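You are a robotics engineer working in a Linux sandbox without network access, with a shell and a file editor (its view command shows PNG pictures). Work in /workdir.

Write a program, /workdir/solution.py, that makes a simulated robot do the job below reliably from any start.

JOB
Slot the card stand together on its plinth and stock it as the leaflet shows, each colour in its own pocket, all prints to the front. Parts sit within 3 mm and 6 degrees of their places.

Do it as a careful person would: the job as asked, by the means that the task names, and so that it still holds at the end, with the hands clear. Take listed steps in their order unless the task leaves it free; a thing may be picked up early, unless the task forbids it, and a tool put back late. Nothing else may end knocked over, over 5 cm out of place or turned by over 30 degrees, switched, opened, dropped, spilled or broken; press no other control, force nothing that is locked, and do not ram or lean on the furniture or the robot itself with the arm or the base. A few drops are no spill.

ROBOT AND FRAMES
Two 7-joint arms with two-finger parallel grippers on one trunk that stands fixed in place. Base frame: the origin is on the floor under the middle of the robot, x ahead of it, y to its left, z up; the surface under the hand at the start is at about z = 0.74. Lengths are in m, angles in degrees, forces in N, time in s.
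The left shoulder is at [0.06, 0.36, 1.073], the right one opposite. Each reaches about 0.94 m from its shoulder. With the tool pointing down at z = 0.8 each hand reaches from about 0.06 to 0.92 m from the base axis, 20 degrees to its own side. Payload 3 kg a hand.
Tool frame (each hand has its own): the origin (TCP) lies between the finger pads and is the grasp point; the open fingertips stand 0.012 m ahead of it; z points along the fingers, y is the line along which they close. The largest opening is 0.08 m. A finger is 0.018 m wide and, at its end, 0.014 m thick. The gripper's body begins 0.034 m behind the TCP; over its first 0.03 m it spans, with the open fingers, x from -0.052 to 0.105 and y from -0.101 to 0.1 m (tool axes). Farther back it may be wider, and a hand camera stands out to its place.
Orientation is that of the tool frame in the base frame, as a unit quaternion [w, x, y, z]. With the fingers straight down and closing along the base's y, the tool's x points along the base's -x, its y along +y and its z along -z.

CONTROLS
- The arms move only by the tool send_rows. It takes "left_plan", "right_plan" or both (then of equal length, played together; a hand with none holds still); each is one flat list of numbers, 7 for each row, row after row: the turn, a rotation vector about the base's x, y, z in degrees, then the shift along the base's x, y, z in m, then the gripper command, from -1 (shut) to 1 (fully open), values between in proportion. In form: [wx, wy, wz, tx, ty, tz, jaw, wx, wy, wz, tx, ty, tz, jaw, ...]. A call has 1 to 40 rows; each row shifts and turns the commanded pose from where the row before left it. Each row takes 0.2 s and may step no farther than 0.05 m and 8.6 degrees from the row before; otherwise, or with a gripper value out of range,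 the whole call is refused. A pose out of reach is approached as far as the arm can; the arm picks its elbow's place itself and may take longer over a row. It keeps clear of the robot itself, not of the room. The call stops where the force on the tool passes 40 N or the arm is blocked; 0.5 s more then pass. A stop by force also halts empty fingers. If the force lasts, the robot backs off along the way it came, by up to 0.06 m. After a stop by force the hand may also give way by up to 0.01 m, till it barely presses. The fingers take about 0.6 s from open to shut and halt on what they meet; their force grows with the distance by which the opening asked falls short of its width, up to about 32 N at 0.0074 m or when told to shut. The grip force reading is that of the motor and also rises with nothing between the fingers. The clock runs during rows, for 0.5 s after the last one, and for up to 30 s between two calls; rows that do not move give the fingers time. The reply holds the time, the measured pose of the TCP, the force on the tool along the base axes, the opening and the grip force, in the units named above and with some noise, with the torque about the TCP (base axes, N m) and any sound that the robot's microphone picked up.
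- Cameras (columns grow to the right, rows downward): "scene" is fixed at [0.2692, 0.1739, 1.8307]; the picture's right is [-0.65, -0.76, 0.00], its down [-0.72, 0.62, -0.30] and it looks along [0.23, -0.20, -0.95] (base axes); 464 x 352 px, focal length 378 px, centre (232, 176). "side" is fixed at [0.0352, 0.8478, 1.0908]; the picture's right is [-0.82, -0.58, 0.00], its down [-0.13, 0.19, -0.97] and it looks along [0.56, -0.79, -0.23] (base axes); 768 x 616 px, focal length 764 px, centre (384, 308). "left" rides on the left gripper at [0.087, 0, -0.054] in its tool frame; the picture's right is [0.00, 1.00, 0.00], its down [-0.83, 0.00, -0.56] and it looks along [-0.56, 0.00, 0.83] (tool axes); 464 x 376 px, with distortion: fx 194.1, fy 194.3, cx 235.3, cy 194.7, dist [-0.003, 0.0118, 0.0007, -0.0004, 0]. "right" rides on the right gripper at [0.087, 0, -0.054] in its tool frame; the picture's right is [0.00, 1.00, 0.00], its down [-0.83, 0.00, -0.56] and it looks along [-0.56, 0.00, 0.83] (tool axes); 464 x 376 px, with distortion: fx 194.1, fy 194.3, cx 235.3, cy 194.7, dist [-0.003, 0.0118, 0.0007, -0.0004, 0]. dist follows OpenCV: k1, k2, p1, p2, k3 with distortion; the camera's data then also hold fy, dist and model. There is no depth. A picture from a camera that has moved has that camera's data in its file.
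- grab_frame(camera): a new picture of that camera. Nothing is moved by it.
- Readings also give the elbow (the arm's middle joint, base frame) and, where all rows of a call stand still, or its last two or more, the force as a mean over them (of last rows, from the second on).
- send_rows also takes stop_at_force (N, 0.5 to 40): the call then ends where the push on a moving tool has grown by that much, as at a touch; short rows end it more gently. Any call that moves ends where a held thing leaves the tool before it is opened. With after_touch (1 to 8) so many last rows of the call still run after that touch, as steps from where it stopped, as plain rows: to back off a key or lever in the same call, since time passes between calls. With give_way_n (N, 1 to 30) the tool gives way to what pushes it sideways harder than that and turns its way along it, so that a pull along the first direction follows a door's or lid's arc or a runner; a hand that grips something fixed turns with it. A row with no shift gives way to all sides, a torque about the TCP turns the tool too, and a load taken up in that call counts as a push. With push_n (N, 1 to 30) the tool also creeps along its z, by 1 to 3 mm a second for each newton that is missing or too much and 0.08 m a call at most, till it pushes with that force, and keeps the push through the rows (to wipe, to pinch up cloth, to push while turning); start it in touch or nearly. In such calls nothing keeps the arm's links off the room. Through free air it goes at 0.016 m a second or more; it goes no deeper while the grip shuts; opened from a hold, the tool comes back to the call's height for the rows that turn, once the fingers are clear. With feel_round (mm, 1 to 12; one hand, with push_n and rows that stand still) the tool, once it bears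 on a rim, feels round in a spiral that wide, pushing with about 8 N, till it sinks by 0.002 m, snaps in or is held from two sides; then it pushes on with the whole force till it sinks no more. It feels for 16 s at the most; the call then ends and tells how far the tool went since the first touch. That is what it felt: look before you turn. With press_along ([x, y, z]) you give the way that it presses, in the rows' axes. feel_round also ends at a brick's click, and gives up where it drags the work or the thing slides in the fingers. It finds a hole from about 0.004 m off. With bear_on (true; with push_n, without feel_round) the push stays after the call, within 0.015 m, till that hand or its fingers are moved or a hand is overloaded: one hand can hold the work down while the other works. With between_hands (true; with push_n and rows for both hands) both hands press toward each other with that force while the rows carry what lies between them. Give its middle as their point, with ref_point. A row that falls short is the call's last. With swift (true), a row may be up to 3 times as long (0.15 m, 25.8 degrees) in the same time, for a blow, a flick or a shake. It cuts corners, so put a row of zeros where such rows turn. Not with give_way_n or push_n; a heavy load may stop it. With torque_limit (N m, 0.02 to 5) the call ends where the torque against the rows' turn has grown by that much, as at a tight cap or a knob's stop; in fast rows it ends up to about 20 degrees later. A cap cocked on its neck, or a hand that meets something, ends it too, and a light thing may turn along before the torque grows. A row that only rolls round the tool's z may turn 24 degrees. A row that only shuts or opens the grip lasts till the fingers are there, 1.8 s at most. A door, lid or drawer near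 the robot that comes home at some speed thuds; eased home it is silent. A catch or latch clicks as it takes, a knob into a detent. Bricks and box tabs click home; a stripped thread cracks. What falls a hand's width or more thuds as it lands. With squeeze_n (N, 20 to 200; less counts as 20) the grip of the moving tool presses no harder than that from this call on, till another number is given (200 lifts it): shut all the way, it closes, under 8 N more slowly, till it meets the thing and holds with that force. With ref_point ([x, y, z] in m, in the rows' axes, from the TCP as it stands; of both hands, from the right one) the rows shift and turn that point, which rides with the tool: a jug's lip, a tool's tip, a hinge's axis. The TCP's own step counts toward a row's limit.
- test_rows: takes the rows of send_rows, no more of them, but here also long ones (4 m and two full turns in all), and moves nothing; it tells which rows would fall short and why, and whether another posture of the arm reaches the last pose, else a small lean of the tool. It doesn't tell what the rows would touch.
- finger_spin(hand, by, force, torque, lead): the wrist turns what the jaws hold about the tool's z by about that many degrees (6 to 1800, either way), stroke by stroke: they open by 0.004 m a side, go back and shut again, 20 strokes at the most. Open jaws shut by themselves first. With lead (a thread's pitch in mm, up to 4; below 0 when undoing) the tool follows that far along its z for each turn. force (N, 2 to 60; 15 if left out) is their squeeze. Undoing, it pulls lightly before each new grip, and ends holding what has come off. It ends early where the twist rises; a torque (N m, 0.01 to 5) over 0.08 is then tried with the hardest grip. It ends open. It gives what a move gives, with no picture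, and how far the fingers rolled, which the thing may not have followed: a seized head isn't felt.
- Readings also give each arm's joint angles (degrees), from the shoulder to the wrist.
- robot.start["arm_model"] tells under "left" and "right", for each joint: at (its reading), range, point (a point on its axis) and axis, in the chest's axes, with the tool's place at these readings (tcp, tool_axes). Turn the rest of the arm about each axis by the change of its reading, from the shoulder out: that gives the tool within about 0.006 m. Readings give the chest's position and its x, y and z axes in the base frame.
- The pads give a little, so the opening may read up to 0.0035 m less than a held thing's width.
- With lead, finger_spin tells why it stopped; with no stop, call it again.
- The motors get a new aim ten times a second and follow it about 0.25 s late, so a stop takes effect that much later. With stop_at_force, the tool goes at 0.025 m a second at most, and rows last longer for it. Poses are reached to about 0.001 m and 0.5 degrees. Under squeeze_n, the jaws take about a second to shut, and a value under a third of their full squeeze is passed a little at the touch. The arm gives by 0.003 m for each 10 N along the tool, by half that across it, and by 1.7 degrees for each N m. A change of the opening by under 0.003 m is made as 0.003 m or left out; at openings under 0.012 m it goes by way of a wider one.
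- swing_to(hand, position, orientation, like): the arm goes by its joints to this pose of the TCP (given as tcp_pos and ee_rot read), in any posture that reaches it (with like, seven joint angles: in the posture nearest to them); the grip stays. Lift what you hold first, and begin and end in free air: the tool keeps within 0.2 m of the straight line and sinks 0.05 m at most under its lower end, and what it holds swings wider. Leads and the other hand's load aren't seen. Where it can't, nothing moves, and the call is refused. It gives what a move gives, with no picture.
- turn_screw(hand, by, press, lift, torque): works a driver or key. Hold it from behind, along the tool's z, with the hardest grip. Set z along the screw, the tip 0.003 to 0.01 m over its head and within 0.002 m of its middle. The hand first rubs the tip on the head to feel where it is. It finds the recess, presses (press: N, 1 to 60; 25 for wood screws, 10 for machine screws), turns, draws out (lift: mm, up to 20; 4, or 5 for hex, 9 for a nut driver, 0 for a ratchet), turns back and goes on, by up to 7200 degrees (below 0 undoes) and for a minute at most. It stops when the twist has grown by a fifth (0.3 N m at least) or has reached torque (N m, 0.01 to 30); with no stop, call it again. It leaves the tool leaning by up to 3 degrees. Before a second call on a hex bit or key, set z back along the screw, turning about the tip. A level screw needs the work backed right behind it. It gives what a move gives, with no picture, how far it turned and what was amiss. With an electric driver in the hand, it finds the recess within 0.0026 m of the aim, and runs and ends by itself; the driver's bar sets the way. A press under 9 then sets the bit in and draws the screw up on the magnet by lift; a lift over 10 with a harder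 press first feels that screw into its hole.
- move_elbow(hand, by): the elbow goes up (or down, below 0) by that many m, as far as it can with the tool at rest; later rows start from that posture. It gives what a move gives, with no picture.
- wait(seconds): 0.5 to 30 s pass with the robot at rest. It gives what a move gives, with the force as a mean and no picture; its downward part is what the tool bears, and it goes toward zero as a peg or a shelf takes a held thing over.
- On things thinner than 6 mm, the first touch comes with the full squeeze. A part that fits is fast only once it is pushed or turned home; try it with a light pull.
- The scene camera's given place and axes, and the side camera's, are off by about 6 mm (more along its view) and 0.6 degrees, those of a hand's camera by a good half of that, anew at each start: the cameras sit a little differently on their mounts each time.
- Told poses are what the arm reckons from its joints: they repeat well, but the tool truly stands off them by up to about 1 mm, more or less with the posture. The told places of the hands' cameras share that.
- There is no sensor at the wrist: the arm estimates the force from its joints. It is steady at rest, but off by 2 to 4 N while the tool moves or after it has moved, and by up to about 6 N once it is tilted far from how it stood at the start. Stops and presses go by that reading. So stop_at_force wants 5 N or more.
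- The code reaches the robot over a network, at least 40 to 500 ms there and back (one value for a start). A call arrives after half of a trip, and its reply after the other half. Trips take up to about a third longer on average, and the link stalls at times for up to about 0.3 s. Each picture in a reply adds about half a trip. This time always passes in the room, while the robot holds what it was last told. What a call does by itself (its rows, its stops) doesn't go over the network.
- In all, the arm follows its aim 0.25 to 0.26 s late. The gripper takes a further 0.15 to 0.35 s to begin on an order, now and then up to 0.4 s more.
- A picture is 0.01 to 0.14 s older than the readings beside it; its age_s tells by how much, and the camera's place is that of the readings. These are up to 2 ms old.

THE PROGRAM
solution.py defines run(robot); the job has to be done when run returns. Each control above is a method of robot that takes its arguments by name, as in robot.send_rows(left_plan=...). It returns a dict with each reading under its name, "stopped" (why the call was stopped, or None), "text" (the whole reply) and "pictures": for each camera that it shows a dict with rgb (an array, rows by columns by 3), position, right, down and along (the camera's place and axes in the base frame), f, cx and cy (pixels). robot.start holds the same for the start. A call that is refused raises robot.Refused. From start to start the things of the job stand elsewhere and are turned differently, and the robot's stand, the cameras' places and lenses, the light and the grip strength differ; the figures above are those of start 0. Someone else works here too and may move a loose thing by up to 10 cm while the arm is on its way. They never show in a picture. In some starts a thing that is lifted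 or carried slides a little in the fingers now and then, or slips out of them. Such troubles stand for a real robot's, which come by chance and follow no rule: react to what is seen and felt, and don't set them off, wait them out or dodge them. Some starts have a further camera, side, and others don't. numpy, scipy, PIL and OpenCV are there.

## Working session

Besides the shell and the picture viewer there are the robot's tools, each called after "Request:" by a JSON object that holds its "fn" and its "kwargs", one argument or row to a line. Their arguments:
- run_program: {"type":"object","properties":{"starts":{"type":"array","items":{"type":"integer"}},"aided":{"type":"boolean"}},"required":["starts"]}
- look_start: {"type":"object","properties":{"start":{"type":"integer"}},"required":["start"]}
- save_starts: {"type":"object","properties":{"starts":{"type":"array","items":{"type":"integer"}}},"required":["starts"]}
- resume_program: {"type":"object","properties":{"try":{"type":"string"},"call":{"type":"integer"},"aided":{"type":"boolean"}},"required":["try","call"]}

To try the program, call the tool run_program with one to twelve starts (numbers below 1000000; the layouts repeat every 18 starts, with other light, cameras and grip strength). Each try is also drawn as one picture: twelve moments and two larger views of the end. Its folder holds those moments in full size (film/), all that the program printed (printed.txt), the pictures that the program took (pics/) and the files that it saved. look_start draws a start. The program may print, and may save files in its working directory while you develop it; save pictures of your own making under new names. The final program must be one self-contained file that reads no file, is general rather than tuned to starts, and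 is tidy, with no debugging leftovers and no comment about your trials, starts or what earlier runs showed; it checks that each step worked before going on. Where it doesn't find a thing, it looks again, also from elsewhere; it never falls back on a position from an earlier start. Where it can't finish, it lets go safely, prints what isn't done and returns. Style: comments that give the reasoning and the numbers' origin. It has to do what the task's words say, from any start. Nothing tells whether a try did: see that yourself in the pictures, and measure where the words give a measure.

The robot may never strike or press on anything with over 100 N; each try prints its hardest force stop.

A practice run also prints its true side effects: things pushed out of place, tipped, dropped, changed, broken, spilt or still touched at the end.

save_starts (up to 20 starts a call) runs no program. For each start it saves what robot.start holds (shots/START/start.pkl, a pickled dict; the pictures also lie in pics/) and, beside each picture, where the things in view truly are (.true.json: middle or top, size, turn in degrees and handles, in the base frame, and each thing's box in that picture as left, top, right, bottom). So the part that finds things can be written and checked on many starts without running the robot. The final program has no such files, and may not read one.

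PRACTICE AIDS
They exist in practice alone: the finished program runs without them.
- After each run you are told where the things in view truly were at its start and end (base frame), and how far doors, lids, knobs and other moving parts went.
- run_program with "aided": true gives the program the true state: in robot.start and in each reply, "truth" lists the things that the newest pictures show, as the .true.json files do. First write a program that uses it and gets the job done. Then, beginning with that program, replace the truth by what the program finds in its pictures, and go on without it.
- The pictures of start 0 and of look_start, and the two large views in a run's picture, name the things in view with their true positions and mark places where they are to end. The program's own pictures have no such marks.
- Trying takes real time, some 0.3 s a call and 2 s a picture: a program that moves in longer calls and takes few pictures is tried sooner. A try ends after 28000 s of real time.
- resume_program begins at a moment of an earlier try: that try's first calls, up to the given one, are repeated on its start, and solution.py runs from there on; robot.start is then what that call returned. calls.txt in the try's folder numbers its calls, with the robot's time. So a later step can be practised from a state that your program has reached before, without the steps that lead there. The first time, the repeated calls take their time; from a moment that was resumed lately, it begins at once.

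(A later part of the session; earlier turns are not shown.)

```bash
cd /workdir && cat src/f_arm.py src/g_cell.py src/h_plan.py
```

```text
# ---------------------------------------------------------------- moving one arm

class Trouble(Exception):
    """A step did not work out; the text says how."""


class NoWay(Trouble):
    """An arm cannot get somewhere; it has touched nothing in trying."""


class Arm(Link):
    """Keeps the commanded pose of one hand, since rows are steps from that pose."""

    parent = None

    def __init__(self, robot, name, readings):
        self.robot, self.name, self.readings = robot, name, readings
        chest = pose(readings["chest position"], np.array(readings["chest axes"]).T)
        self.model = Kinematics(robot.start["arm_model"][name], chest)
        self.aim = self.tool
        self.opening = round(self.gap)  # asked, in mm
        self.width = 0                  # of the part that it took last, in mm
        self.lifted = np.zeros(3)       # where "down" was in the tool frame as it took that part
        self.mount = Mount()

    @property
    def tool(self):
        w, x, y, z = self.readings[self.name + "_ee_rot"]
        return pose(self.readings[self.name + "_tcp_pos"], Rotation.from_quat([x, y, z, w]).as_matrix())

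    local = tool

    @property
    def joints(self):
        return np.array(self.readings[self.name + "_joint angles"]) * DEG

    @property
    def gap(self):
        return self.readings[self.name + "_finger_gap"] / MM

    @property
    def holds(self):
        """The pads give, so the opening reads up to 3.5 mm less than the part's width."""
        return -3.5 < self.gap - self.width < 2

    def rows(self, poses, **options):
        """One row for each pose. Returns whether a touch that was asked for ended them."""
        for first in range(0, len(poses), 40):
            plan, passed = [], [self.aim]
            for T in poses[first:first + 40]:
                # The robot rounds rows to four decimals; the aim follows the rounded steps.
                spin = Rotation.from_matrix(T[:3, :3] @ self.aim[:3, :3].T).as_rotvec(degrees=True).round(4)
                step = (T[:3, 3] - self.aim[:3, 3]).round(4)
                self.aim = pose(self.aim[:3, 3] + step,
                                Rotation.from_rotvec(spin, degrees=True).as_matrix() @ self.aim[:3, :3])
                passed.append(self.aim)
                plan += [*spin, *step, min(self.opening / 40 - 1, 1)]
            reply = self.robot.send_rows(**{self.name + "_plan": [float(v) for v in plan]}, **options)
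            self.readings.update(reply)
            why = reply["stopped"] or ""
            if "as much as was asked" in why:
                # After a touch the aim lies on the rows' line, after other stops at the tool.
                line = [between(A, B, s) for A, B in zip(passed, passed[1:]) for s in np.linspace(0, 1, 21)]
                self.aim = min(line, key=lambda T: np.hypot(*apart(T, self.tool))) if "line" in why else self.tool
                return True
            if why or any("out of reach" in key for key in reply):
                self.aim = self.tool
                raise self._trouble(why)
        return False

    def _trouble(self, why):
        return Trouble(why.split(";")[0]) if why else NoWay(f"the {self.name} hand cannot get there")

    def line(self, *goals, step=30, **options):
        """Straight through the goals, at `step` mm and at most 8 degrees a row."""
        poses, here = [], self.aim
        for goal in goals:
            mm, degrees = apart(here, goal)
            count = int(max(mm / step, degrees / min(8, step))) + 1
            poses += [between(here, goal, (i + 1) / count) for i in range(count)]
            here = goal
        return self.rows(poses, **options)

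    def jaws(self, opening, **options):
        self.opening = opening
        self.rows([self.aim], **options)

    def swing(self, goal, posture):
        """By the joints to a pose. Says whether the robot took that on."""
        x, y, z, w = Rotation.from_matrix(goal[:3, :3]).as_quat()
        try:
            reply = self.robot.swing_to(hand=self.name, position=goal[:3, 3].tolist(),
                                        orientation=[float(v) for v in (w, x, y, z)],
                                        like=(posture / DEG).tolist())
        except self.robot.Refused:
            return False
        self.readings.update(reply)
        self.aim = goal
        if reply["stopped"] or max(apart(goal, self.tool)) > 4:
            self.aim = self.tool
            raise self._trouble(reply["stopped"])
        return True
# ---------------------------------------------------------------- moving and looking with both arms

TABLE_BOX = boxes_mm([[200, 2000, -2000, 2000, 0, TABLE / MM]])
CAMERA_BOX = boxes_mm([[-30, 30] * 3])
OWN_PALM = boxes_mm([[-44, 30, -101, 101, -60, -32]])  # what a hand's camera sees of its palm


def hand_boxes(gap):
    return np.r_[PALM, finger_boxes(gap)]


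def back(T, mm):
    """The tool drawn back along its fingers."""
    return T @ shift(z=-mm)


def viewing(point, yaw, tilt, distance, aside=12):
    """The tool pose whose camera has the point `aside` degrees off its axis, clear of the fingers."""
    tool = turn("z", yaw) @ turn("y", tilt) @ DOWN
    sight = (tool @ CAMERA @ turn("x", aside))[:3, 2]
    return pose(point - sight * distance - put(tool, CAMERA[:3, 3])) @ tool


@functools.lru_cache(maxsize=None)
def viewings(distance):
    """Tool poses that look at the origin. From a tilt of 30 degrees on the camera looks away from
    its own hand, and so gets close to things that the other hand is busy with."""
    return np.array([viewing(np.zeros(3), yaw, tilt, distance + more, aside) for yaw in range(-180, 180, 20)
                     for tilt, aside in ((-30, 10), (-15, 12), (0, 12), (15, 12), (30, 22), (45, 24), (57, 24))
                     for more in (0, 0.03, 0.06, 0.1, 0.14, 0.19)])


def in_picture(tools, points):
    """For each tool pose, which points its camera has in view past the open fingers."""
    local = np.einsum("nji,nmj->nmi", tools[:, :3, :3], points - tools[:, None, :3, 3])
    x, y, z = np.moveaxis(put(inv(CAMERA), local), -1, 0)
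    own = Solids([(np.r_[OWN_PALM, finger_boxes(80)], np.eye(4))]).hide(local.reshape(-1, 3), CAMERA[:3, 3])
    return (abs(x) < 1.05 * z) & (abs(y) < 0.85 * z) & ~own.reshape(z.shape)  # the lens less a margin


class Cell:
    """The robot in its scene."""

    def __init__(self, robot):
        self.robot, self.readings, self.scene = robot, dict(robot.start), Scene()
        self.left, self.right = self.arms = [Arm(robot, name, self.readings) for name in HANDS]
        self.unseen = 0  # mm: how tall a thing can be that has not been found yet
        self.fixtures = [(CAMERA_BOX, pose(picture["position"]))
                         for name, picture in robot.start["pictures"].items() if name not in HANDS]
        self.parking = {arm: self._parking(arm) for arm in self.arms}
        self.parked = {arm: arm.model.solve(self.parking[arm])[0][0] for arm in self.arms}

    def _parking(self, arm):
        """Swung out to its own side, as far as the fixed cameras leave room."""
        for swing in (65, 55, 45, 35):
            tool = pose([*arm.model.points[0, :2], 1.1]) @ turn("z", swing * arm.model.side) @ shift(400) @ DOWN
            if self.room_to_things(arm, arm.model.solve(tool)[0], Solids(self.fixtures))[0] > 30:
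                break
        return tool

    def other(self, arm):
        return self.left if arm is self.right else self.right

    def load(self, arm):
        return next((thing for thing in self.scene.things if thing.parent is arm), None)

    def obstacles(self, *but):
        standing = [thing for thing in self.scene.known(*but) if thing.parent not in self.arms]
        return Solids([(TABLE_BOX, shift(z=self.unseen)), *self.fixtures]
                      + [(thing.shape.boxes, thing.T) for thing in standing])

    def room_to_things(self, arm, postures, obstacles):
        """How far (mm) the arm, its hand and its load stay from the obstacles."""
        tools, load = arm.model.chain(postures)[0], self.load(arm)
        balls, radii = arm.model.balls(postures)
        room = np.minimum(obstacles.clearance(hand_boxes(arm.gap if load else 80), tools),
                          (obstacles.to_points(balls).min(2) - radii).min(1))
        return (np.minimum(room, obstacles.clearance(load.shape.hull, tools @ load.local)) if load else room) / MM

    def room_between(self, arm, postures, other_posture):
        """How far (mm) the arm in each posture stays from the other arm in one posture, beyond
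        the 40 mm that the robot itself insists on."""
        other, load = self.other(arm), self.load(arm)
        tools, other_tool = arm.model.chain(postures)[0], other.model.chain(other_posture)[0][0]
        balls, radii = arm.model.balls(postures)
        other_balls = other.model.balls(other_posture)[0][0]
        other_hand = Solids([(hand_boxes(80), other_tool)] + [
            (thing.shape.hull, other_tool @ thing.local) for thing in self.scene.things if thing.parent is other])
        seen_from_tool = np.einsum("nji,nbj->nbi", tools[:, :3, :3], other_balls - tools[:, None, :3, 3])
        rooms = [(np.linalg.norm(balls[:, :, None] - other_balls, axis=3) - radii[:, None] - radii).min((1, 2)),
                 (other_hand.to_points(balls).min(2) - radii).min(1),
                 (Solids([(hand_boxes(80), np.eye(4))]).to_points(seen_from_tool).min(2) - radii).min(1),
                 other_hand.clearance(hand_boxes(80), tools, 0.08)]
        if load:
            rooms.append(other_hand.clearance(load.shape.hull, tools @ load.local) + 0.03)
        return np.min(rooms, 0) / MM - 40

    def _route(self, arm, goal, posture):
        """Up, across by the joints, and down again, as low as is clear: two postures, or None."""
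        lifts = np.array([0, 25, 55, 90, 130, 180, 240])
        obstacles, other_posture, ends = self.obstacles(), self.other(arm).joints, []
        for T, seed in ((arm.aim, arm.joints), (goal, posture)):
            postures, reach = arm.model.solve([raised(T, lift) for lift in lifts], seed)
            free = (reach > 0) & (self.room_between(arm, postures, other_posture) > 0) | (lifts == 0)
            ends.append(postures[:np.argmin(np.r_[free, False])])
        for i, j in sorted(np.ndindex(len(ends[0]), len(ends[1])), key=lambda ij: sum(lifts[list(ij)])):
            shares = np.linspace(0, 1, int(abs(ends[0][i] - ends[1][j]).max() / (2 * DEG)) + 5)
            path = ends[0][i] + (ends[1][j] - ends[0][i]) * shares[:, None]
            # The joints lag unevenly at speed, so the way needs more room than its ends.
            tcp = arm.model.chain(path)[0][:, :3, 3]
            away = np.linalg.norm(tcp[:, None] - tcp[[0, -1]], axis=2).min(1) / MM
            needed = np.minimum(8 + away / 4, 25)
            to_other = self.room_between(arm, path, other_posture)
            if ((self.room_to_things(arm, path, obstacles) > needed).all()
                    and (to_other > np.minimum(needed - 20, to_other[0] - 3 + away / 4)).all()):
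                return raised(arm.aim, lifts[i]), path, raised(goal, lifts[j])
        return None

    def _swing(self, arm, path, goal):
        """swing_to keeps to the direct way only if that strays little, so long ways are halved."""
        tools = arm.model.chain(path)[0]
        tcp, half = tools[:, :3, 3], len(path) // 2
        stray = np.linalg.norm(tcp - np.linspace(tcp[0], tcp[-1], len(tcp)), axis=1).max()
        if len(path) > 8 and (stray > 0.12 or tcp[:, 2].min() < tcp[[0, -1], 2].min() - 0.03):
            self._swing(arm, path[:half + 1], tools[half])
            self._swing(arm, path[half:], goal)
        elif not arm.swing(goal, path[-1]):
            # swing_to keeps farther from the other arm's base than rows do.
            arm.line(*tools[3:-1:3], goal, step=40)

    def go(self, arm, goal, posture=None):
        """Through free air to a pose, in a posture near the given one. Says whether there was a way."""
        postures, reach = arm.model.solve(goal, posture)
        route = reach[0] > 0 and self._route(arm, goal, postures[0])
        if not route:
            return False
        up, path, above = route
        try:
            if apart(arm.aim, up)[0] > 1:
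                arm.line(up, step=40)
            self._swing(arm, path, above)
            if apart(above, goal)[0] > 1:
                arm.line(goal, step=40)
        except NoWay:
            return False
        return True

    def go_round(self, arm, goal, posture=None):
        return self.go(arm, goal, posture) or (self.go(arm, self.ready(arm)) and self.go(arm, goal, posture))

    def travel(self, arm, goal, onward=None):
        """Like go, but if need be the other arm makes way, and this one goes by open space.
        The posture is one from which the arm can go straight on to `onward`, and up again."""
        other, onward = self.other(arm), goal if onward is None else onward
        posture = arm.model.solve(onward)[0][0]
        ahead = arm.model.solve([goal, onward, raised(onward, 130)], posture)[0]
        if self.room_between(arm, ahead, other.joints).min() > 15 and self.go(arm, goal, posture):
            return
        if not self.is_parked(other):
            self.go_round(other, self.parking[other])
        if not self.go_round(arm, goal, posture):
            raise NoWay(f"there is no free way for the {arm.name} hand")

    @staticmethod
    def ready(arm):
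        return pose([0.45, 0.36 * arm.model.side, 1.1]) @ DOWN

    def is_parked(self, arm):
        return apart(arm.tool, self.parking[arm])[0] < 20

    def park(self, arm):
        if not self.is_parked(arm):
            self.travel(arm, self.parking[arm])

    def shoot(self, arm):
        """A picture from a hand's camera."""
        other, wider = self.other(arm), np.array([-2, 2]) * MM
        balls, radii = other.model.balls(other.joints)
        robot = Solids([(np.r_[OWN_PALM, finger_boxes(arm.gap) + wider], arm.tool),
                        (hand_boxes(other.gap) + 1.5 * wider, other.tool)]
                       + [(np.tile([-0.8 * r, 0.8 * r], (1, 3, 1)), pose(p)) for p, r in zip(balls[0], radii)])
        return View(self.robot.grab_frame(camera=arm.name)["pictures"][arm.name], arm.mount, robot)

    def viewpoints(self, arm, points, distance, merit=None, beside=()):
        """Tool poses to see the points from, the best first. `merit` rates the directions from
        them to the camera, and `beside` lists postures that the other arm is going to take."""
        middle = points.mean(0)
        tools = pose(middle) @ viewings(distance)
        postures, reach = arm.model.solve(tools)
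        obstacles, some = self.obstacles(), np.nonzero(reach > 8)[0]
        if len(some):
            some = some[self.room_to_things(arm, postures[some], obstacles) > 22]
        for posture in [*beside, self.parked[self.other(arm)]]:
            if len(some):
                some = some[self.room_between(arm, postures[some], posture) > 5]
        hiding = [obstacles] + [Solids([(hand_boxes(30), T)]) for posture in beside[:1]
                                for T in self.other(arm).model.chain(posture)[0]]
        scores = []
        for i, seen in zip(some, in_picture(tools[some], points)):
            sight = put(tools[i], CAMERA[:3, 3]) - middle
            seen &= ~np.any([solids.hide(points, middle + sight) for solids in hiding], 0)
            effort = abs(postures[i] - arm.joints).max() / np.pi + max(0, 25 - reach[i]) / 50
            scores.append(2 * seen.mean() - 5 * np.linalg.norm(sight) - 0.4 * effort
                          + (merit(sight / np.linalg.norm(sight)) if merit else 0))
        return tools[some[np.argsort(scores)[::-1]]]

    def look_at(self, arm, points, distance, merit=None, beside=()):
        """A picture of the points. With `beside`, the other arm is busy and stays where it is."""
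        for rank, tool in enumerate(self.viewpoints(arm, points, distance, merit, beside)[:40]):
            try:
                if rank == 0 and not len(beside):
                    self.travel(arm, tool)
                elif not (self.go_round if rank % 8 == 7 else self.go)(arm, tool):
                    continue
            except NoWay:
                continue
            if arm.opening < 80 and not self.load(arm):
                arm.jaws(80)
            return self.shoot(arm)
        raise NoWay(f"the {arm.name} camera cannot get a view")

    def look_round(self, arm, points, distance, count, merit=lambda d: 0):
        """Several views, from directions as far apart as the arm allows."""
        views, sights = [], []

        def novelty(d):
            return merit(d) + 1.5 * min([np.linalg.norm(d - sight) for sight in sights] + [0.9])

        for _ in range(count):
            views.append(self.look_at(arm, points, distance, novelty))
            sight = views[-1].eye - points.mean(0)
            sights.append(sight / np.linalg.norm(sight))
        return views


def outline(thing, T=None):
    """Points just off a thing's surface, to judge how much of it a camera would see."""
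    points, normals = thing.shape.skin(45)
    return put(thing.T if T is None else T, points + np.sign(normals) * MM)


# ---------------------------------------------------------------- choosing grasps

Grasp = collections.namedtuple("Grasp", "T width cost")  # the tool in the part's frame; mm
Move = collections.namedtuple("Move", "cost arm grasp goal opening release")
STEEP = np.cos(63 * DEG)  # tilted farther from straight down, the wrist comes near the table


@functools.lru_cache(maxsize=None)
def grasps_for(shape):
    """Ways to hold a part. The fingers close along its x or y axis, and lean about that axis.
    The pads reach 12 mm past the TCP, so a TCP level with an edge still has 12 mm of hold."""
    top = shape.high[2] / MM
    if shape is CHEEK:  # by the third step, the nearest to its middle that the palm allows
        ways = [("x", 5, (0, 36, STEP_TOP[3] - depth), lean, abs(lean) / 20 - depth / 20)
                for depth in (12, 7) for lean in (0, 15, -15, 30, -30)]
    elif shape is SIGN:  # by its ends, as a hand round its faces would foul the boards
        ways = [("x", 70, (0, 0, top - depth), lean, abs(lean) / 60 - depth / 20)
                for depth in (10, 6, 2) for lean in (0, 15, -15, 25, -25, 35, -35, 45, -45)]
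    elif shape is SHELF:  # by its divider
        ways = [("x", 5, (0, 0, top - depth), lean, abs(lean) / 60 - depth / 20)
                for depth in (12, 7, 2) for lean in (0, 12, -12, 22, -22, 32, -32)]
    elif shape is PACK:  # by its faces, or else across its 76 mm, which the jaws just clear
        ways = [("y", 24, (x, 0, z), lean, abs(x) / 60 + max(abs(z) - 38, 0) / 25)
                for x in (0, 14, -14, 28, -28) for z in (49.5, 44, 37, 25, 0, -25, -37)
                for lean in range(-165, 181, 15)]
        ways += [("x", 76, (0, y, z), lean, 1 + abs(y) / 12 + abs(z) / 80)
                 for y in (0, 5, -5, 9, -9, 13, -13, 16, -16) for z in (40, 25, 0, -25, -40)
                 for lean in range(-165, 181, 15)]
    else:
        ways = [("y", 5, (x, 0, top - depth), lean, abs(x) / 25 + abs(lean) / 20 - depth / 20)
                for depth in (11, 7, 4, 1, -1) for x in (0, 30, -30, 60, -60) for lean in (0, 15, -15)]
    grasps = [Grasp(shift(*point) @ turn(axis, lean) @ turn("z", flip + 90 * (axis == "x")) @ DOWN, width, cost)
              for axis, width, point, lean, cost in ways for flip in (0, 180)]
    room = Solids([(shape.boxes, np.eye(4))]).clearance(PALM, [grasp.T for grasp in grasps])
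    return [grasp for grasp, mm in zip(grasps, room / MM) if mm > 4]


def seats():
    """Where the flat parts and the shelves belong, in the plinth's frame and in the leaflet's
    order, and then the six pockets."""
    level = [z - SLOT_DEPTH for z in STEP_TOP[1:4]]
    rows = [CHEEK_Y + (a + b) / 2 for a, b in zip(NOTCH_Y, NOTCH_Y[1:])]
    return ([shift(x, CHEEK_Y, -SLOT_DEPTH) for x in (CHEEK_X, -CHEEK_X)]
            + [shift(0, CHEEK_Y + y, floor - BOARD_NOTCH - SLOT_DEPTH) for y, floor in zip(NOTCH_Y, NOTCH_FLOOR)]
            + [shift(0, y, z) for y, z in zip(rows, level)] + [shift(0, SIGN_Y, -SLOT_DEPTH)]
            + [shift(x, y, z + 55) for y, z in zip(rows, level) for x in (-44, 44)])
```

```bash
cd /workdir && cat src/i_watch.py src/d_sight.py
```

```text
# ---------------------------------------------------------------- knowing where things are

# Places on the table (x, y to the arm's own side) and the tool's tilt for each. Seen from 0.44 m
# they cover all that the arms reach, and every place there from several sides.
SWEEP = ((0.45, 0.1, 5), (0.67, 0.02, 0), (0.71, 0.2, 15), (0.67, 0.48, 15), (0.46, 0.36, 8), (0.34, 0.45, 25))
ON_TABLE = spread((10, 10, 0), (0, 0, 3))  # a thing that lies flat, roughly placed
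IN_RACK = spread((0.8, 0.8, 0.3), 0.4)     # the play between the rack's posts
MOUNT = spread(4, 0.5)                     # a hand camera's told place, from the task
STAND = spread(0.4, 0.06)                  # the arm's own error, from posture to posture
STAND_PLAY = spread((1.5, 1.5, 0.3), (0.05, 0.05, 0.7))  # the loose plinth, from look to look


def seat_play(thing):
    """How far a part that rests in its place can be off, by the room round it."""
    if thing.shape is PACK:
        return spread((2, 2, 0.05), (1, 0.5, 1.5))
    return spread((1.5 if thing.shape is SHELF else 0.4, 0.4, 0.05), 0.5)


class StandMoved(Trouble):
    """The plinth is not where it was last measured."""


class Watch(Cell):
    """Finds the things and keeps track of them."""

    stock = None  # the packs, in the order of the pockets

    def sweep(self, yaw):
        views = []
        for arm in self.arms[::-1]:
            self.park(self.other(arm))
            for x, y, tilt in SWEEP:
                tool = viewing(np.array([x, y * arm.model.side, TABLE]), yaw, tilt, 0.44)
                with contextlib.suppress(NoWay):
                    if arm.model.solve(tool)[1][0] > 0:
                        self.travel(arm, tool)
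                        views.append(self.shoot(arm))
        return views

    def calibrate(self, views):
        """Fits the plinth and the cameras' true places on the hands to close views from all sides."""
        plinth, scene = self.scene.plinth, self.scene.known()
        free = {plinth: ON_TABLE, **{arm.mount: MOUNT for arm in self.arms}}
        trials, guess = [], plinth.local
        for yaw in (0, 90, 180, 270):  # close views settle which side is the front
            for link in free:
                link.local = guess @ turn("z", yaw) if link is plinth else np.eye(4)
            sight = fit(views, [plinth], free, scene, (14, 12, 10, 8, 8, 6, 6, 4, 4, 3, 2, 1.5))
            trials.append((sight[plinth][0], yaw, [link.local for link in free]))
        for link, local in zip(free, max(trials)[2]):
            link.local = local
        free.update({plinth: spread(0.5, 0.1), **{view.stand: STAND for view in views}})
        if fit(views, [plinth], free, scene, (2, 1.5, 1.5))[plinth][0] < 0.7:
            raise Trouble("the plinth is not where it was first seen")

    def survey(self, yaw):
        """Finds everything anew, with the cameras turned by `yaw` for the first look round."""
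        scene = self.scene = Scene()
        self.unseen = 270  # the leaflet
        views = self.sweep(yaw)
        if not (scene.find_plinth(views) and scene.find_leaflet(views)):
            raise Trouble("the plinth or the leaflet is not in sight")
        self.unseen = 120  # a cheek in the rack
        close = []
        for arm in self.arms:
            self.park(self.other(arm))
            close += self.look_round(arm, outline(scene.plinth), 0.21, 4)
        self.calibrate(close)
        views += close
        if not scene.find_rack(views):
            raise Trouble("the rack is not in sight")
        for thing in scene.packs + scene.shelves:
            if not scene.find_loose(thing, views):
                views += self.sweep(yaw + 40)
                if not scene.find_loose(thing, views):
                    raise Trouble(f"the {thing.name} is not in sight")
        scene.find_tray(views)
        scene.find_leaflet(views)
        self.unseen = 0
        close = self.look_round(self.arm_for(scene.rack.T[:3, 3]), outline(scene.rack), 0.3, 2)
        # All things in all views at once pin the cameras down better than the plinth alone does.
        bases = [scene.plinth, scene.rack, *scene.shelves, *scene.packs]
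        fit(views + close, bases + scene.racked,
            {**dict.fromkeys(bases, spread((3, 3, 0.3), (0.05, 0.05, 1.5))), **{arm.mount: MOUNT for arm in self.arms},
             **{view.stand: STAND for view in views + close}}, scene.known())
        self.stock = scene.read_map(views) or self.read_map_closely()
        return views

    def read_map_closely(self):
        leaflet = self.scene.leaflet
        cells = put(leaflet.T, np.array([[x, -1, z] for x, z in MAP_CELLS]) * MM)
        views = self.look_round(self.arm_for(cells[0]), cells, 0.25, 3)
        stock = self.scene.find_leaflet(views) and self.scene.read_map(views)
        if not stock:
            raise Trouble("the leaflet's map cannot be read")
        return stock

    def still_there(self, thing, views, play, enough=0.55, refit=True):
        """Fits a thing, with what rides on it, near its last pose. Says whether it is there,
        or None if the views show too little of it to tell."""
        before = thing.local
        sight = fit(views, self.scene.family(thing), {thing: play}, self.scene.known()).values()
        there = share_of(sight) > enough if sum(count for _, count in sight) >= 25 else None
        if not (there and refit):
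            thing.local = before
        return there

    def best_guess(self, thing, views, play, rivals, rival_play):
        """Fits a part from its pose and from rival ones. A rival has to do clearly better,
        since labels, creases and shadows bear out some of a wrong pose too."""
        def share(guess, room):
            thing.local = guess
            return fit(views, [thing], {thing: room}, self.scene.known(), (4, 3, 1.5))[thing][0]

        to_beat, best = share(thing.local, play) + 0.13, thing.local
        for rival in rivals if to_beat < 1 else ():
            now = share(rival, rival_play)
            if now > to_beat:
                to_beat, best = now, thing.local
        thing.local = best

    def find_in_seat(self, thing, views):
        """A flat part may hang on its slot's rim; a shelf or a pack may have been pushed along."""
        offsets = [shift(z=10.5)] if thing in self.scene.racked else [shift(5), shift(-5)]
        self.best_guess(thing, views, seat_play(thing), [T @ thing.local for T in offsets], seat_play(thing))

    def loose_things(self):
        return [thing for thing in self.scene.shelves + self.scene.packs + self.scene.racked
                if thing.local is not None and thing.parent is None]

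    def arm_for(self, place):
        """The arm to look at a place: the one on that side, unless it has a part in its hand."""
        near = self.left if place[1] > 0.1 else self.right
        return self.other(near) if self.load(near) else near

    def look_about(self, place, distance):
        """Three views of the table round a place, from above anything that may stand there."""
        around = np.insert(grid(place[:2, None] + [-0.1, 0.11], 0.05), 2, TABLE + 0.04, axis=2)
        self.unseen = 120
        try:
            return self.look_round(self.arm_for(place), around.reshape(-1, 3), distance, 3)
        finally:
            self.unseen = 0

    @staticmethod
    def lose(thing):
        if thing.local is not None:
            thing.last, thing.local, thing.parent, thing.read = thing.T, None, None, False

    def search(self, thing):
        """Finds a thing that has left its place: first close by, then all over the table."""
        self.lose(thing)
        place = put(thing.last, thing.shape.middle)
        for distance in (0.3, 0.22):
            views = self.look_about(place, distance)
            if self.fell_home(thing, views) or self.scene.find_loose(
                    thing, views, place[:2, None] + [-0.16, 0.16], (0.02, 0.06, 0.1, 0.15)):
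                return
        if not any(self.scene.find_loose(thing, self.sweep(yaw), heights=(0.03, 0.08)) for yaw in (0, 40)):
            raise Trouble(f"the {thing.name} is not to be found")

    def fell_home(self, thing, views):
        """Among parts of its own colour only its edges show a part, so its seat is tried by those."""
        plinth = self.scene.plinth
        if thing.seat is not None and np.linalg.norm((plinth.T @ thing.seat - thing.last)[:2, 3]) < 0.03:
            thing.local, thing.parent = thing.seat, plinth
            self.find_in_seat(thing, views)
            if self.still_there(thing, views, seat_play(thing), 0.7) and self.scene.colour_fits(thing, views):
                return True
            thing.local, thing.parent = None, None
        return False

    def search_base(self, base):
        """Finds the plinth or the rack anew, and says whether it has moved."""
        before = base.T
        if not any(self.scene.find_base(base, self.look_about(before[:3, 3], distance)) for distance in (0.34, 0.42)):
            raise Trouble(f"the {base.name} is not to be found")
        return max(apart(before, base.T)) > 1.2

    def review(self, views, *but):
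        """Someone may have moved things: looks for each that the views miss in its place."""
        for thing in self.loose_things():
            if thing not in but and self.still_there(thing, views, spread(2, 2), refit=False) is False:
                self.inspect(thing, self.arm_for(thing.T[:3, 3]))

    def play_of(self, thing, mm):
        """How far a part may be from where it was last seen: `mm` if nothing holds it."""
        if thing.parent is self.scene.rack:
            return IN_RACK
        return seat_play(thing) if thing.parent else spread(mm, mm)

    def inspect(self, thing, arm):
        """Close views of a thing, and its pose from them."""
        for attempt in range(3):
            if thing in self.scene.racked:
                # Seen edge-on, a flat part would not show where it stands along its slot.
                normal = thing.T[:3, 0 if thing.shape is CHEEK else 1]
                views = self.look_round(arm, outline(thing), 0.2, 1 if thing.parent and not attempt else 2,
                                        lambda d: min(abs(d @ normal), 0.5))
            else:
                views = self.look_round(arm, outline(thing), 0.18, 2)
            if self.still_there(thing, views, self.play_of(thing, 4)) and self.scene.colour_fits(thing, views):
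                return views + (self.read_label(thing, arm, views) if thing.shape is PACK else [])
            if attempt or not (thing.parent and self.search_base(thing.parent)):
                self.search(thing)
        raise Trouble(f"the {thing.name} does not show clearly")

    def read_label(self, pack, arm, views):
        """Settles which way round a pack is, if need be with more views, which it returns."""
        self.scene.read_print(pack, views)
        more = []
        while not pack.read and len(more) < 2 and pack.T[2, 1] < 0.5:  # no view gets under a pack
            front = -pack.T[:3, 1]
            marks = put(pack.T, np.array([[x, -14, z] for x in (-15, 15) for z in (-30, 22, 38)]) * MM)
            more.append(self.look_at(arm, marks, 0.15 + 0.04 * len(more), lambda d: 3 * min(d @ front, 0.75)))
            self.still_there(pack, views + more, spread(1, 1))
            self.scene.read_print(pack, views + more)
        return more
# ---------------------------------------------------------------- pictures and exact poses

class Link:
    """A pose that rides on a parent (an arm or another link) or stands in the base frame."""

    def __init__(self, local=None, parent=None):
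        self.local, self.parent = local, parent

    @property
    def chain(self):
        return (self.parent.chain if self.parent else []) + [self]

    @property
    def T(self):
        return self.parent.T @ self.local if self.parent else self.local

    def attach(self, parent):
        self.local, self.parent = inv(parent.T) @ self.T if parent else self.T, parent


class Thing(Link):
    def __init__(self, name, shape, colour):
        super().__init__()
        self.name, self.shape, self.colour = name, shape, colour
        self.seat = None   # where it belongs on the plinth, once its turn has come
        self.last = None   # where it was when it was lost from sight
        self.read = False  # whether its print has shown which way is up


def solids_of(things):
    return Solids([(thing.shape.boxes, thing.T) for thing in things])


# Hue (degrees), saturation and value that each material spans once white is balanced, as measured
# under many lights. The first entry that fits a pixel names it.
KINDS = {"pink": (-58, -4, 0.13, 0.52, 0.22, 2), "red": (-8, 9, 0.4, 1, 0.15, 2),
         "yellow": (45, 68, 0.38, 1, 0.2, 2), "green": (92, 130, 0.26, 1, 0.1, 2),
         "blue": (205, 244, 0.26, 1, 0.08, 2), "purple": (252, 300, 0.22, 1, 0.08, 2),
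         "wood": (30, 50, 0.18, 0.62, 0.35, 2), "pale": (28, 66, 0.09, 0.3, 0.6, 2),
         "brown": (8, 30, 0.1, 1, 0.16, 0.85), "mat": (135, 165, 0.24, 0.7, 0.16, 2),
         "teal": (110, 190, 0.1, 0.24, 0.2, 2), "white": (-60, 300, 0, 0.2, 0.33, 2),
         "dark": (-60, 300, 0, 1, 0, 0.33)}
NAMES = list(KINDS) + ["other", "hidden", "print"]
HIDDEN = NAMES.index("hidden")
PACK_COLOURS = tuple(NAMES[:6])
GAMMA = 2.1  # of the cameras' grey levels, near that of sRGB


def white_of(rgb):
    """The colour cast: table, leaflet and fingers make near-white the commonest pale colour."""
    pale = rgb[::3, ::3].reshape(-1, 3)
    pale = pale[(pale.max(1) < 250) & (pale.min(1) > 60)]
    casts, cast = np.log(pale[:, ::2] / pale[:, 1:2]), np.array([0.04, -0.05])
    for radius in (0.2, 0.15, 0.1, 0.06, 0.04, 0.04):
        near = np.linalg.norm(casts - cast, axis=1) < radius
        cast = casts[near].mean(0) if near.any() else cast
    return np.exp([cast[0], 0, cast[1]])


class Mount(Link):
    """What all pictures of a camera share: its error against the told place, and its cast."""

    def __init__(self):
        super().__init__(np.eye(4))
        self.casts = []


Samples = collections.namedtuple("Samples", "points at normals outline")


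def beside(samples, at, normals, reach):
    """Which samples have one of these edge pixels within reach, running the same way."""
    across, along = [np.subtract((samples.at * way).sum(1)[:, None], way @ at.T)
                     for way in (samples.normals, samples.normals[:, ::-1] * [1, -1])]
    return ((abs(across) < reach) & (abs(along) < 2.5) & (abs(samples.normals @ normals.T) > 0.8)).any(1)


class View:
    """One picture, freed of its distortion; `robot` holds the boxes of what moves and hides."""

    def __init__(self, picture, mount, robot):
        # The told centre counts from the picture's corner, OpenCV from the first pixel's middle.
        self.focal = np.array([picture["f"], picture.get("fy", picture["f"])])
        self.centre = np.array([picture["cx"], picture["cy"]]) - 0.5
        K = np.r_[np.c_[np.diag(self.focal), self.centre], [[0, 0, 1]]]
        rgb = np.asarray(picture["rgb"], np.float32)
        self.size = rgb.shape[1::-1]
        maps = cv2.initUndistortRectifyMap(K, np.array(picture.get("dist", [0.0] * 5), float), None, K,
                                           self.size, cv2.CV_32FC1)
        self.rgb = cv2.remap(rgb, *maps, cv2.INTER_CUBIC, borderMode=cv2.BORDER_REPLICATE).clip(0)
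        # The lens blurs light, not grey levels; in those a bright part would look 0.9 pixels too wide.
        self.light = (self.rgb / 255) ** GAMMA
        axes = Rotation.from_matrix(np.c_[picture["right"], picture["down"], picture["along"]])
        # The chain from the base frame to the camera; `stand` can take up an error of the arm.
        self.mount = mount
        self.stand = Link(np.eye(4), mount)
        self.base = Link(inv(pose(picture["position"], axes.as_matrix())), self.stand)
        self.robot = robot
        mount.casts.append(white_of(rgb))
        self.cast = np.median(mount.casts, 0)
        balanced = cv2.GaussianBlur(self.rgb, (0, 0), 0.6) / (255 * self.cast)
        hue, sat, val = cv2.split(cv2.cvtColor(balanced.astype(np.float32), cv2.COLOR_RGB2HSV))
        hue = (hue + 60) % 360 - 60
        fits = [(hue >= a) & (hue <= b) & (sat >= c) & (sat <= d) & (val >= e) & (val <= f)
                for a, b, c, d, e, f in KINDS.values()]
        self.kinds = np.select(fits, range(len(fits)), NAMES.index("other")).astype(np.uint8)
        # Where the mat meets wood, the blur mixes a thin line of the green pack's hue.
        mat, wood = [cv2.dilate(np.uint8(self.shows(*names)), np.ones((5, 5))) > 0
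                     for names in (("mat", "teal"), ("wood", "pale", "brown"))]
        self.kinds[self.shows("green") & mat & wood] = NAMES.index("other")

    def shows(self, *names):
        return np.isin(self.kinds, [NAMES.index(name) for name in names])

    @property
    def eye(self):
        return inv(self.base.T)[:3, 3]

    def pixels(self, points):
        """Where points in the camera's frame are seen."""
        return points[..., :2] / np.maximum(points[..., 2:], 0.01) * self.focal + self.centre

    def project(self, points):
        return self.pixels(put(self.base.T, points))

    def cover(self, solids):
        """Mask of the pixels that these boxes cover, and one pixel more."""
        mask = np.zeros(self.kinds.shape, np.uint8)
        for corners in put(self.base.T, solids.corners):
            if corners[:, 2].max() > 0.02:
                cv2.fillConvexPoly(mask, cv2.convexHull(self.pixels(corners).round().astype(np.int32)), 1)
        return cv2.dilate(mask, np.ones((3, 3))) > 0

    def edge_samples(self, thing, solids):
        """Points on the thing's edges that are in sight, 4 pixels apart."""
        edges, T, eye = thing.shape.edges, thing.T, self.eye
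        ends = self.project(put(T, edges[:, :2]))
        run = ends[:, 1] - ends[:, 0]
        length = np.linalg.norm(run, axis=1)
        facing = (np.einsum("nfi,ni->nf", edges[:, 2:], put(inv(T), eye) - edges[:, 0]) > 0).sum(1)
        counts = np.clip(length / 4 - 0.3, 0, 80).astype(int) * (facing > 0)
        edge = np.repeat(np.arange(len(edges)), counts)
        share = np.concatenate([(np.arange(n) + 0.65) / (n + 0.3) for n in counts])
        points = edges[edge, 0] + (edges[edge, 1] - edges[edge, 0]) * share[:, None]
        outside = put(T, points + edges[edge, 2:].sum(1) * 0.3 * MM)
        at = self.project(outside)
        keep = (at > 8).all(1) & (at < np.array(self.size) - 9).all(1) & (put(self.base.T, outside)[:, 2] > 0.03)
        keep[keep] = ~solids.hide(outside[keep], eye) & ~self.robot.hide(outside[keep], eye)
        edge = edge[keep]
        return Samples(points[keep], at[keep], run[edge, ::-1] * [-1, 1] / length[edge, None], facing[edge] == 1)

    def distinct_samples(self, shown, scene, reach):
        """For each thing shown, the edge points and normals that no other edge runs close beside."""
        solids = solids_of(scene)
        seen = {thing: self.edge_samples(thing, solids) for thing in shown}
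        if any(len(samples.at) for samples in seen.values()):
            seen.update({thing: self.edge_samples(thing, solids) for thing in scene if thing not in seen})
        for thing in shown:
            own, others = seen[thing], [samples for other, samples in seen.items() if other is not thing]
            # Of a thing's own edges its outline is the clearer, so only a crease gives way to that.
            doubtful = ~own.outline & beside(own, own.at[own.outline], own.normals[own.outline], max(3, reach + 1))
            if others:
                doubtful |= beside(own, np.concatenate([samples.at for samples in others]),
                                   np.concatenate([samples.normals for samples in others]), min(3, reach + 1))
            if not doubtful.all():
                yield thing, own.points[~doubtful], own.normals[~doubtful]

    def find_edges(self, at, normals, reach):
        """The sharpest change of colour within reach across each pixel place, and a weight."""
        steps = np.arange(-reach - 1, reach + 1.01, 0.25)
        grid = (at[:, None, None] + normals[:, None, None] * steps[:, None]
                + (normals[:, ::-1] * [1, -1])[:, None, None] * np.linspace(-2, 2, 5)[:, None, None])
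        grid = grid.reshape(len(at), -1, 2).astype(np.float32)
        light = cv2.remap(self.light, grid, None, cv2.INTER_CUBIC).reshape(len(at), 5, -1, 3).mean(1)
        # Back to grey levels, by one factor for each profile, which leaves its shape as it is.
        profile = light * 255 / GAMMA / light.mean(1, keepdims=True).clip(0.002) ** (1 - 1 / GAMMA)
        slope, steps = np.linalg.norm(profile[:, 6:] - profile[:, :-6], axis=2), steps[4:-4]
        before, here, after = slope[:, :-2], slope[:, 1:-1], slope[:, 2:]
        merit = here * (here >= before) * (here > after) * np.exp(-0.5 * (steps / (0.7 * reach)) ** 2)
        best = np.arange(len(at)), merit.argmax(1)
        bend = before[best] - 2 * here[best] + after[best] - 1e-9
        offset = steps[best[1]] + 0.125 * np.clip((before[best] - after[best]) / bend, -1, 1)
        # Grain gives slopes of up to about 6 grey levels; from 30 on an edge is certain.
        return at + normals * offset[:, None], np.clip((here[best] - 6) / 24, 0, 1) * (merit[best] > 0)


def spread(mm, degrees):
    """How far a pose may be off: one number or three for the shifts, and so for the turns."""
    return np.r_[np.broadcast_to(mm, 3) * MM, np.broadcast_to(degrees, 3) * DEG] + 1e-7


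def fit(views, shown, free, scene, reaches=(4, 3, 2, 1.5, 1.5)):
    """Moves the links in `free` (each with its spread) until the edges of the things `shown` lie
    on edges in the views; `scene` lists all that can hide them. Returns for each shown thing the
    share of its edge samples that found an edge, and their number."""
    column = {link: 6 * i for i, link in enumerate(free)}
    guess = [inv(link.local) for link in free]
    stiffness = np.concatenate(list(free.values())) ** -2
    for reach in reaches:
        marks = [(view, thing, points, normals, *view.find_edges(view.project(put(thing.T, points)), normals, reach))
                 for view in views for thing, points, normals in view.distinct_samples(shown, scene, reach)]
        for _ in range(3):
            H = np.diag(stiffness)
            pull = stiffness * np.concatenate([to_twist(G @ link.local) for G, link in zip(guess, free)])
            tally = {thing: np.zeros(2) for thing in shown}
            for view, thing, points, normals, found, weights in marks:
                chain, stages = view.base.chain + thing.chain, []
                for link in chain[::-1]:
                    stages.insert(0, points)
                    points = put(link.local, points)
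                miss = ((view.pixels(points) - found) * normals).sum(1)
                scaled = normals * view.focal / points[:, 2:]
                lever = np.c_[scaled, -(scaled * points[:, :2]).sum(1) / points[:, 2]]
                J = np.zeros((len(points), len(pull)))
                for link, stage in zip(chain, stages):
                    lever = lever @ link.local[:3, :3]
                    if link in column:
                        J[:, column[link]:column[link] + 6] = np.c_[lever, np.cross(stage, lever)]
                # Neighbouring samples share their errors, so each counts as good to 0.7 pixels.
                trust = weights / (1 + (miss / (0.3 * reach)) ** 2) / 0.7 ** 2
                H += J.T @ (J * trust[:, None])
                pull += J.T @ (trust * miss)
                tally[thing] += ((weights > 0.1) & (abs(miss) < 1)).sum(), len(miss)
            for link, move in zip(free, np.linalg.solve(H, -pull).reshape(-1, 6)):
                link.local = link.local @ from_twist(move)
    return {thing: (good / max(count, 1), count) for thing, (good, count) in tally.items()}


def share_of(sights):
    """The share of all their edge samples that fits of several things bore out."""
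    return sum(share * count for share, count in sights) / max(sum(count for _, count in sights), 1)
```

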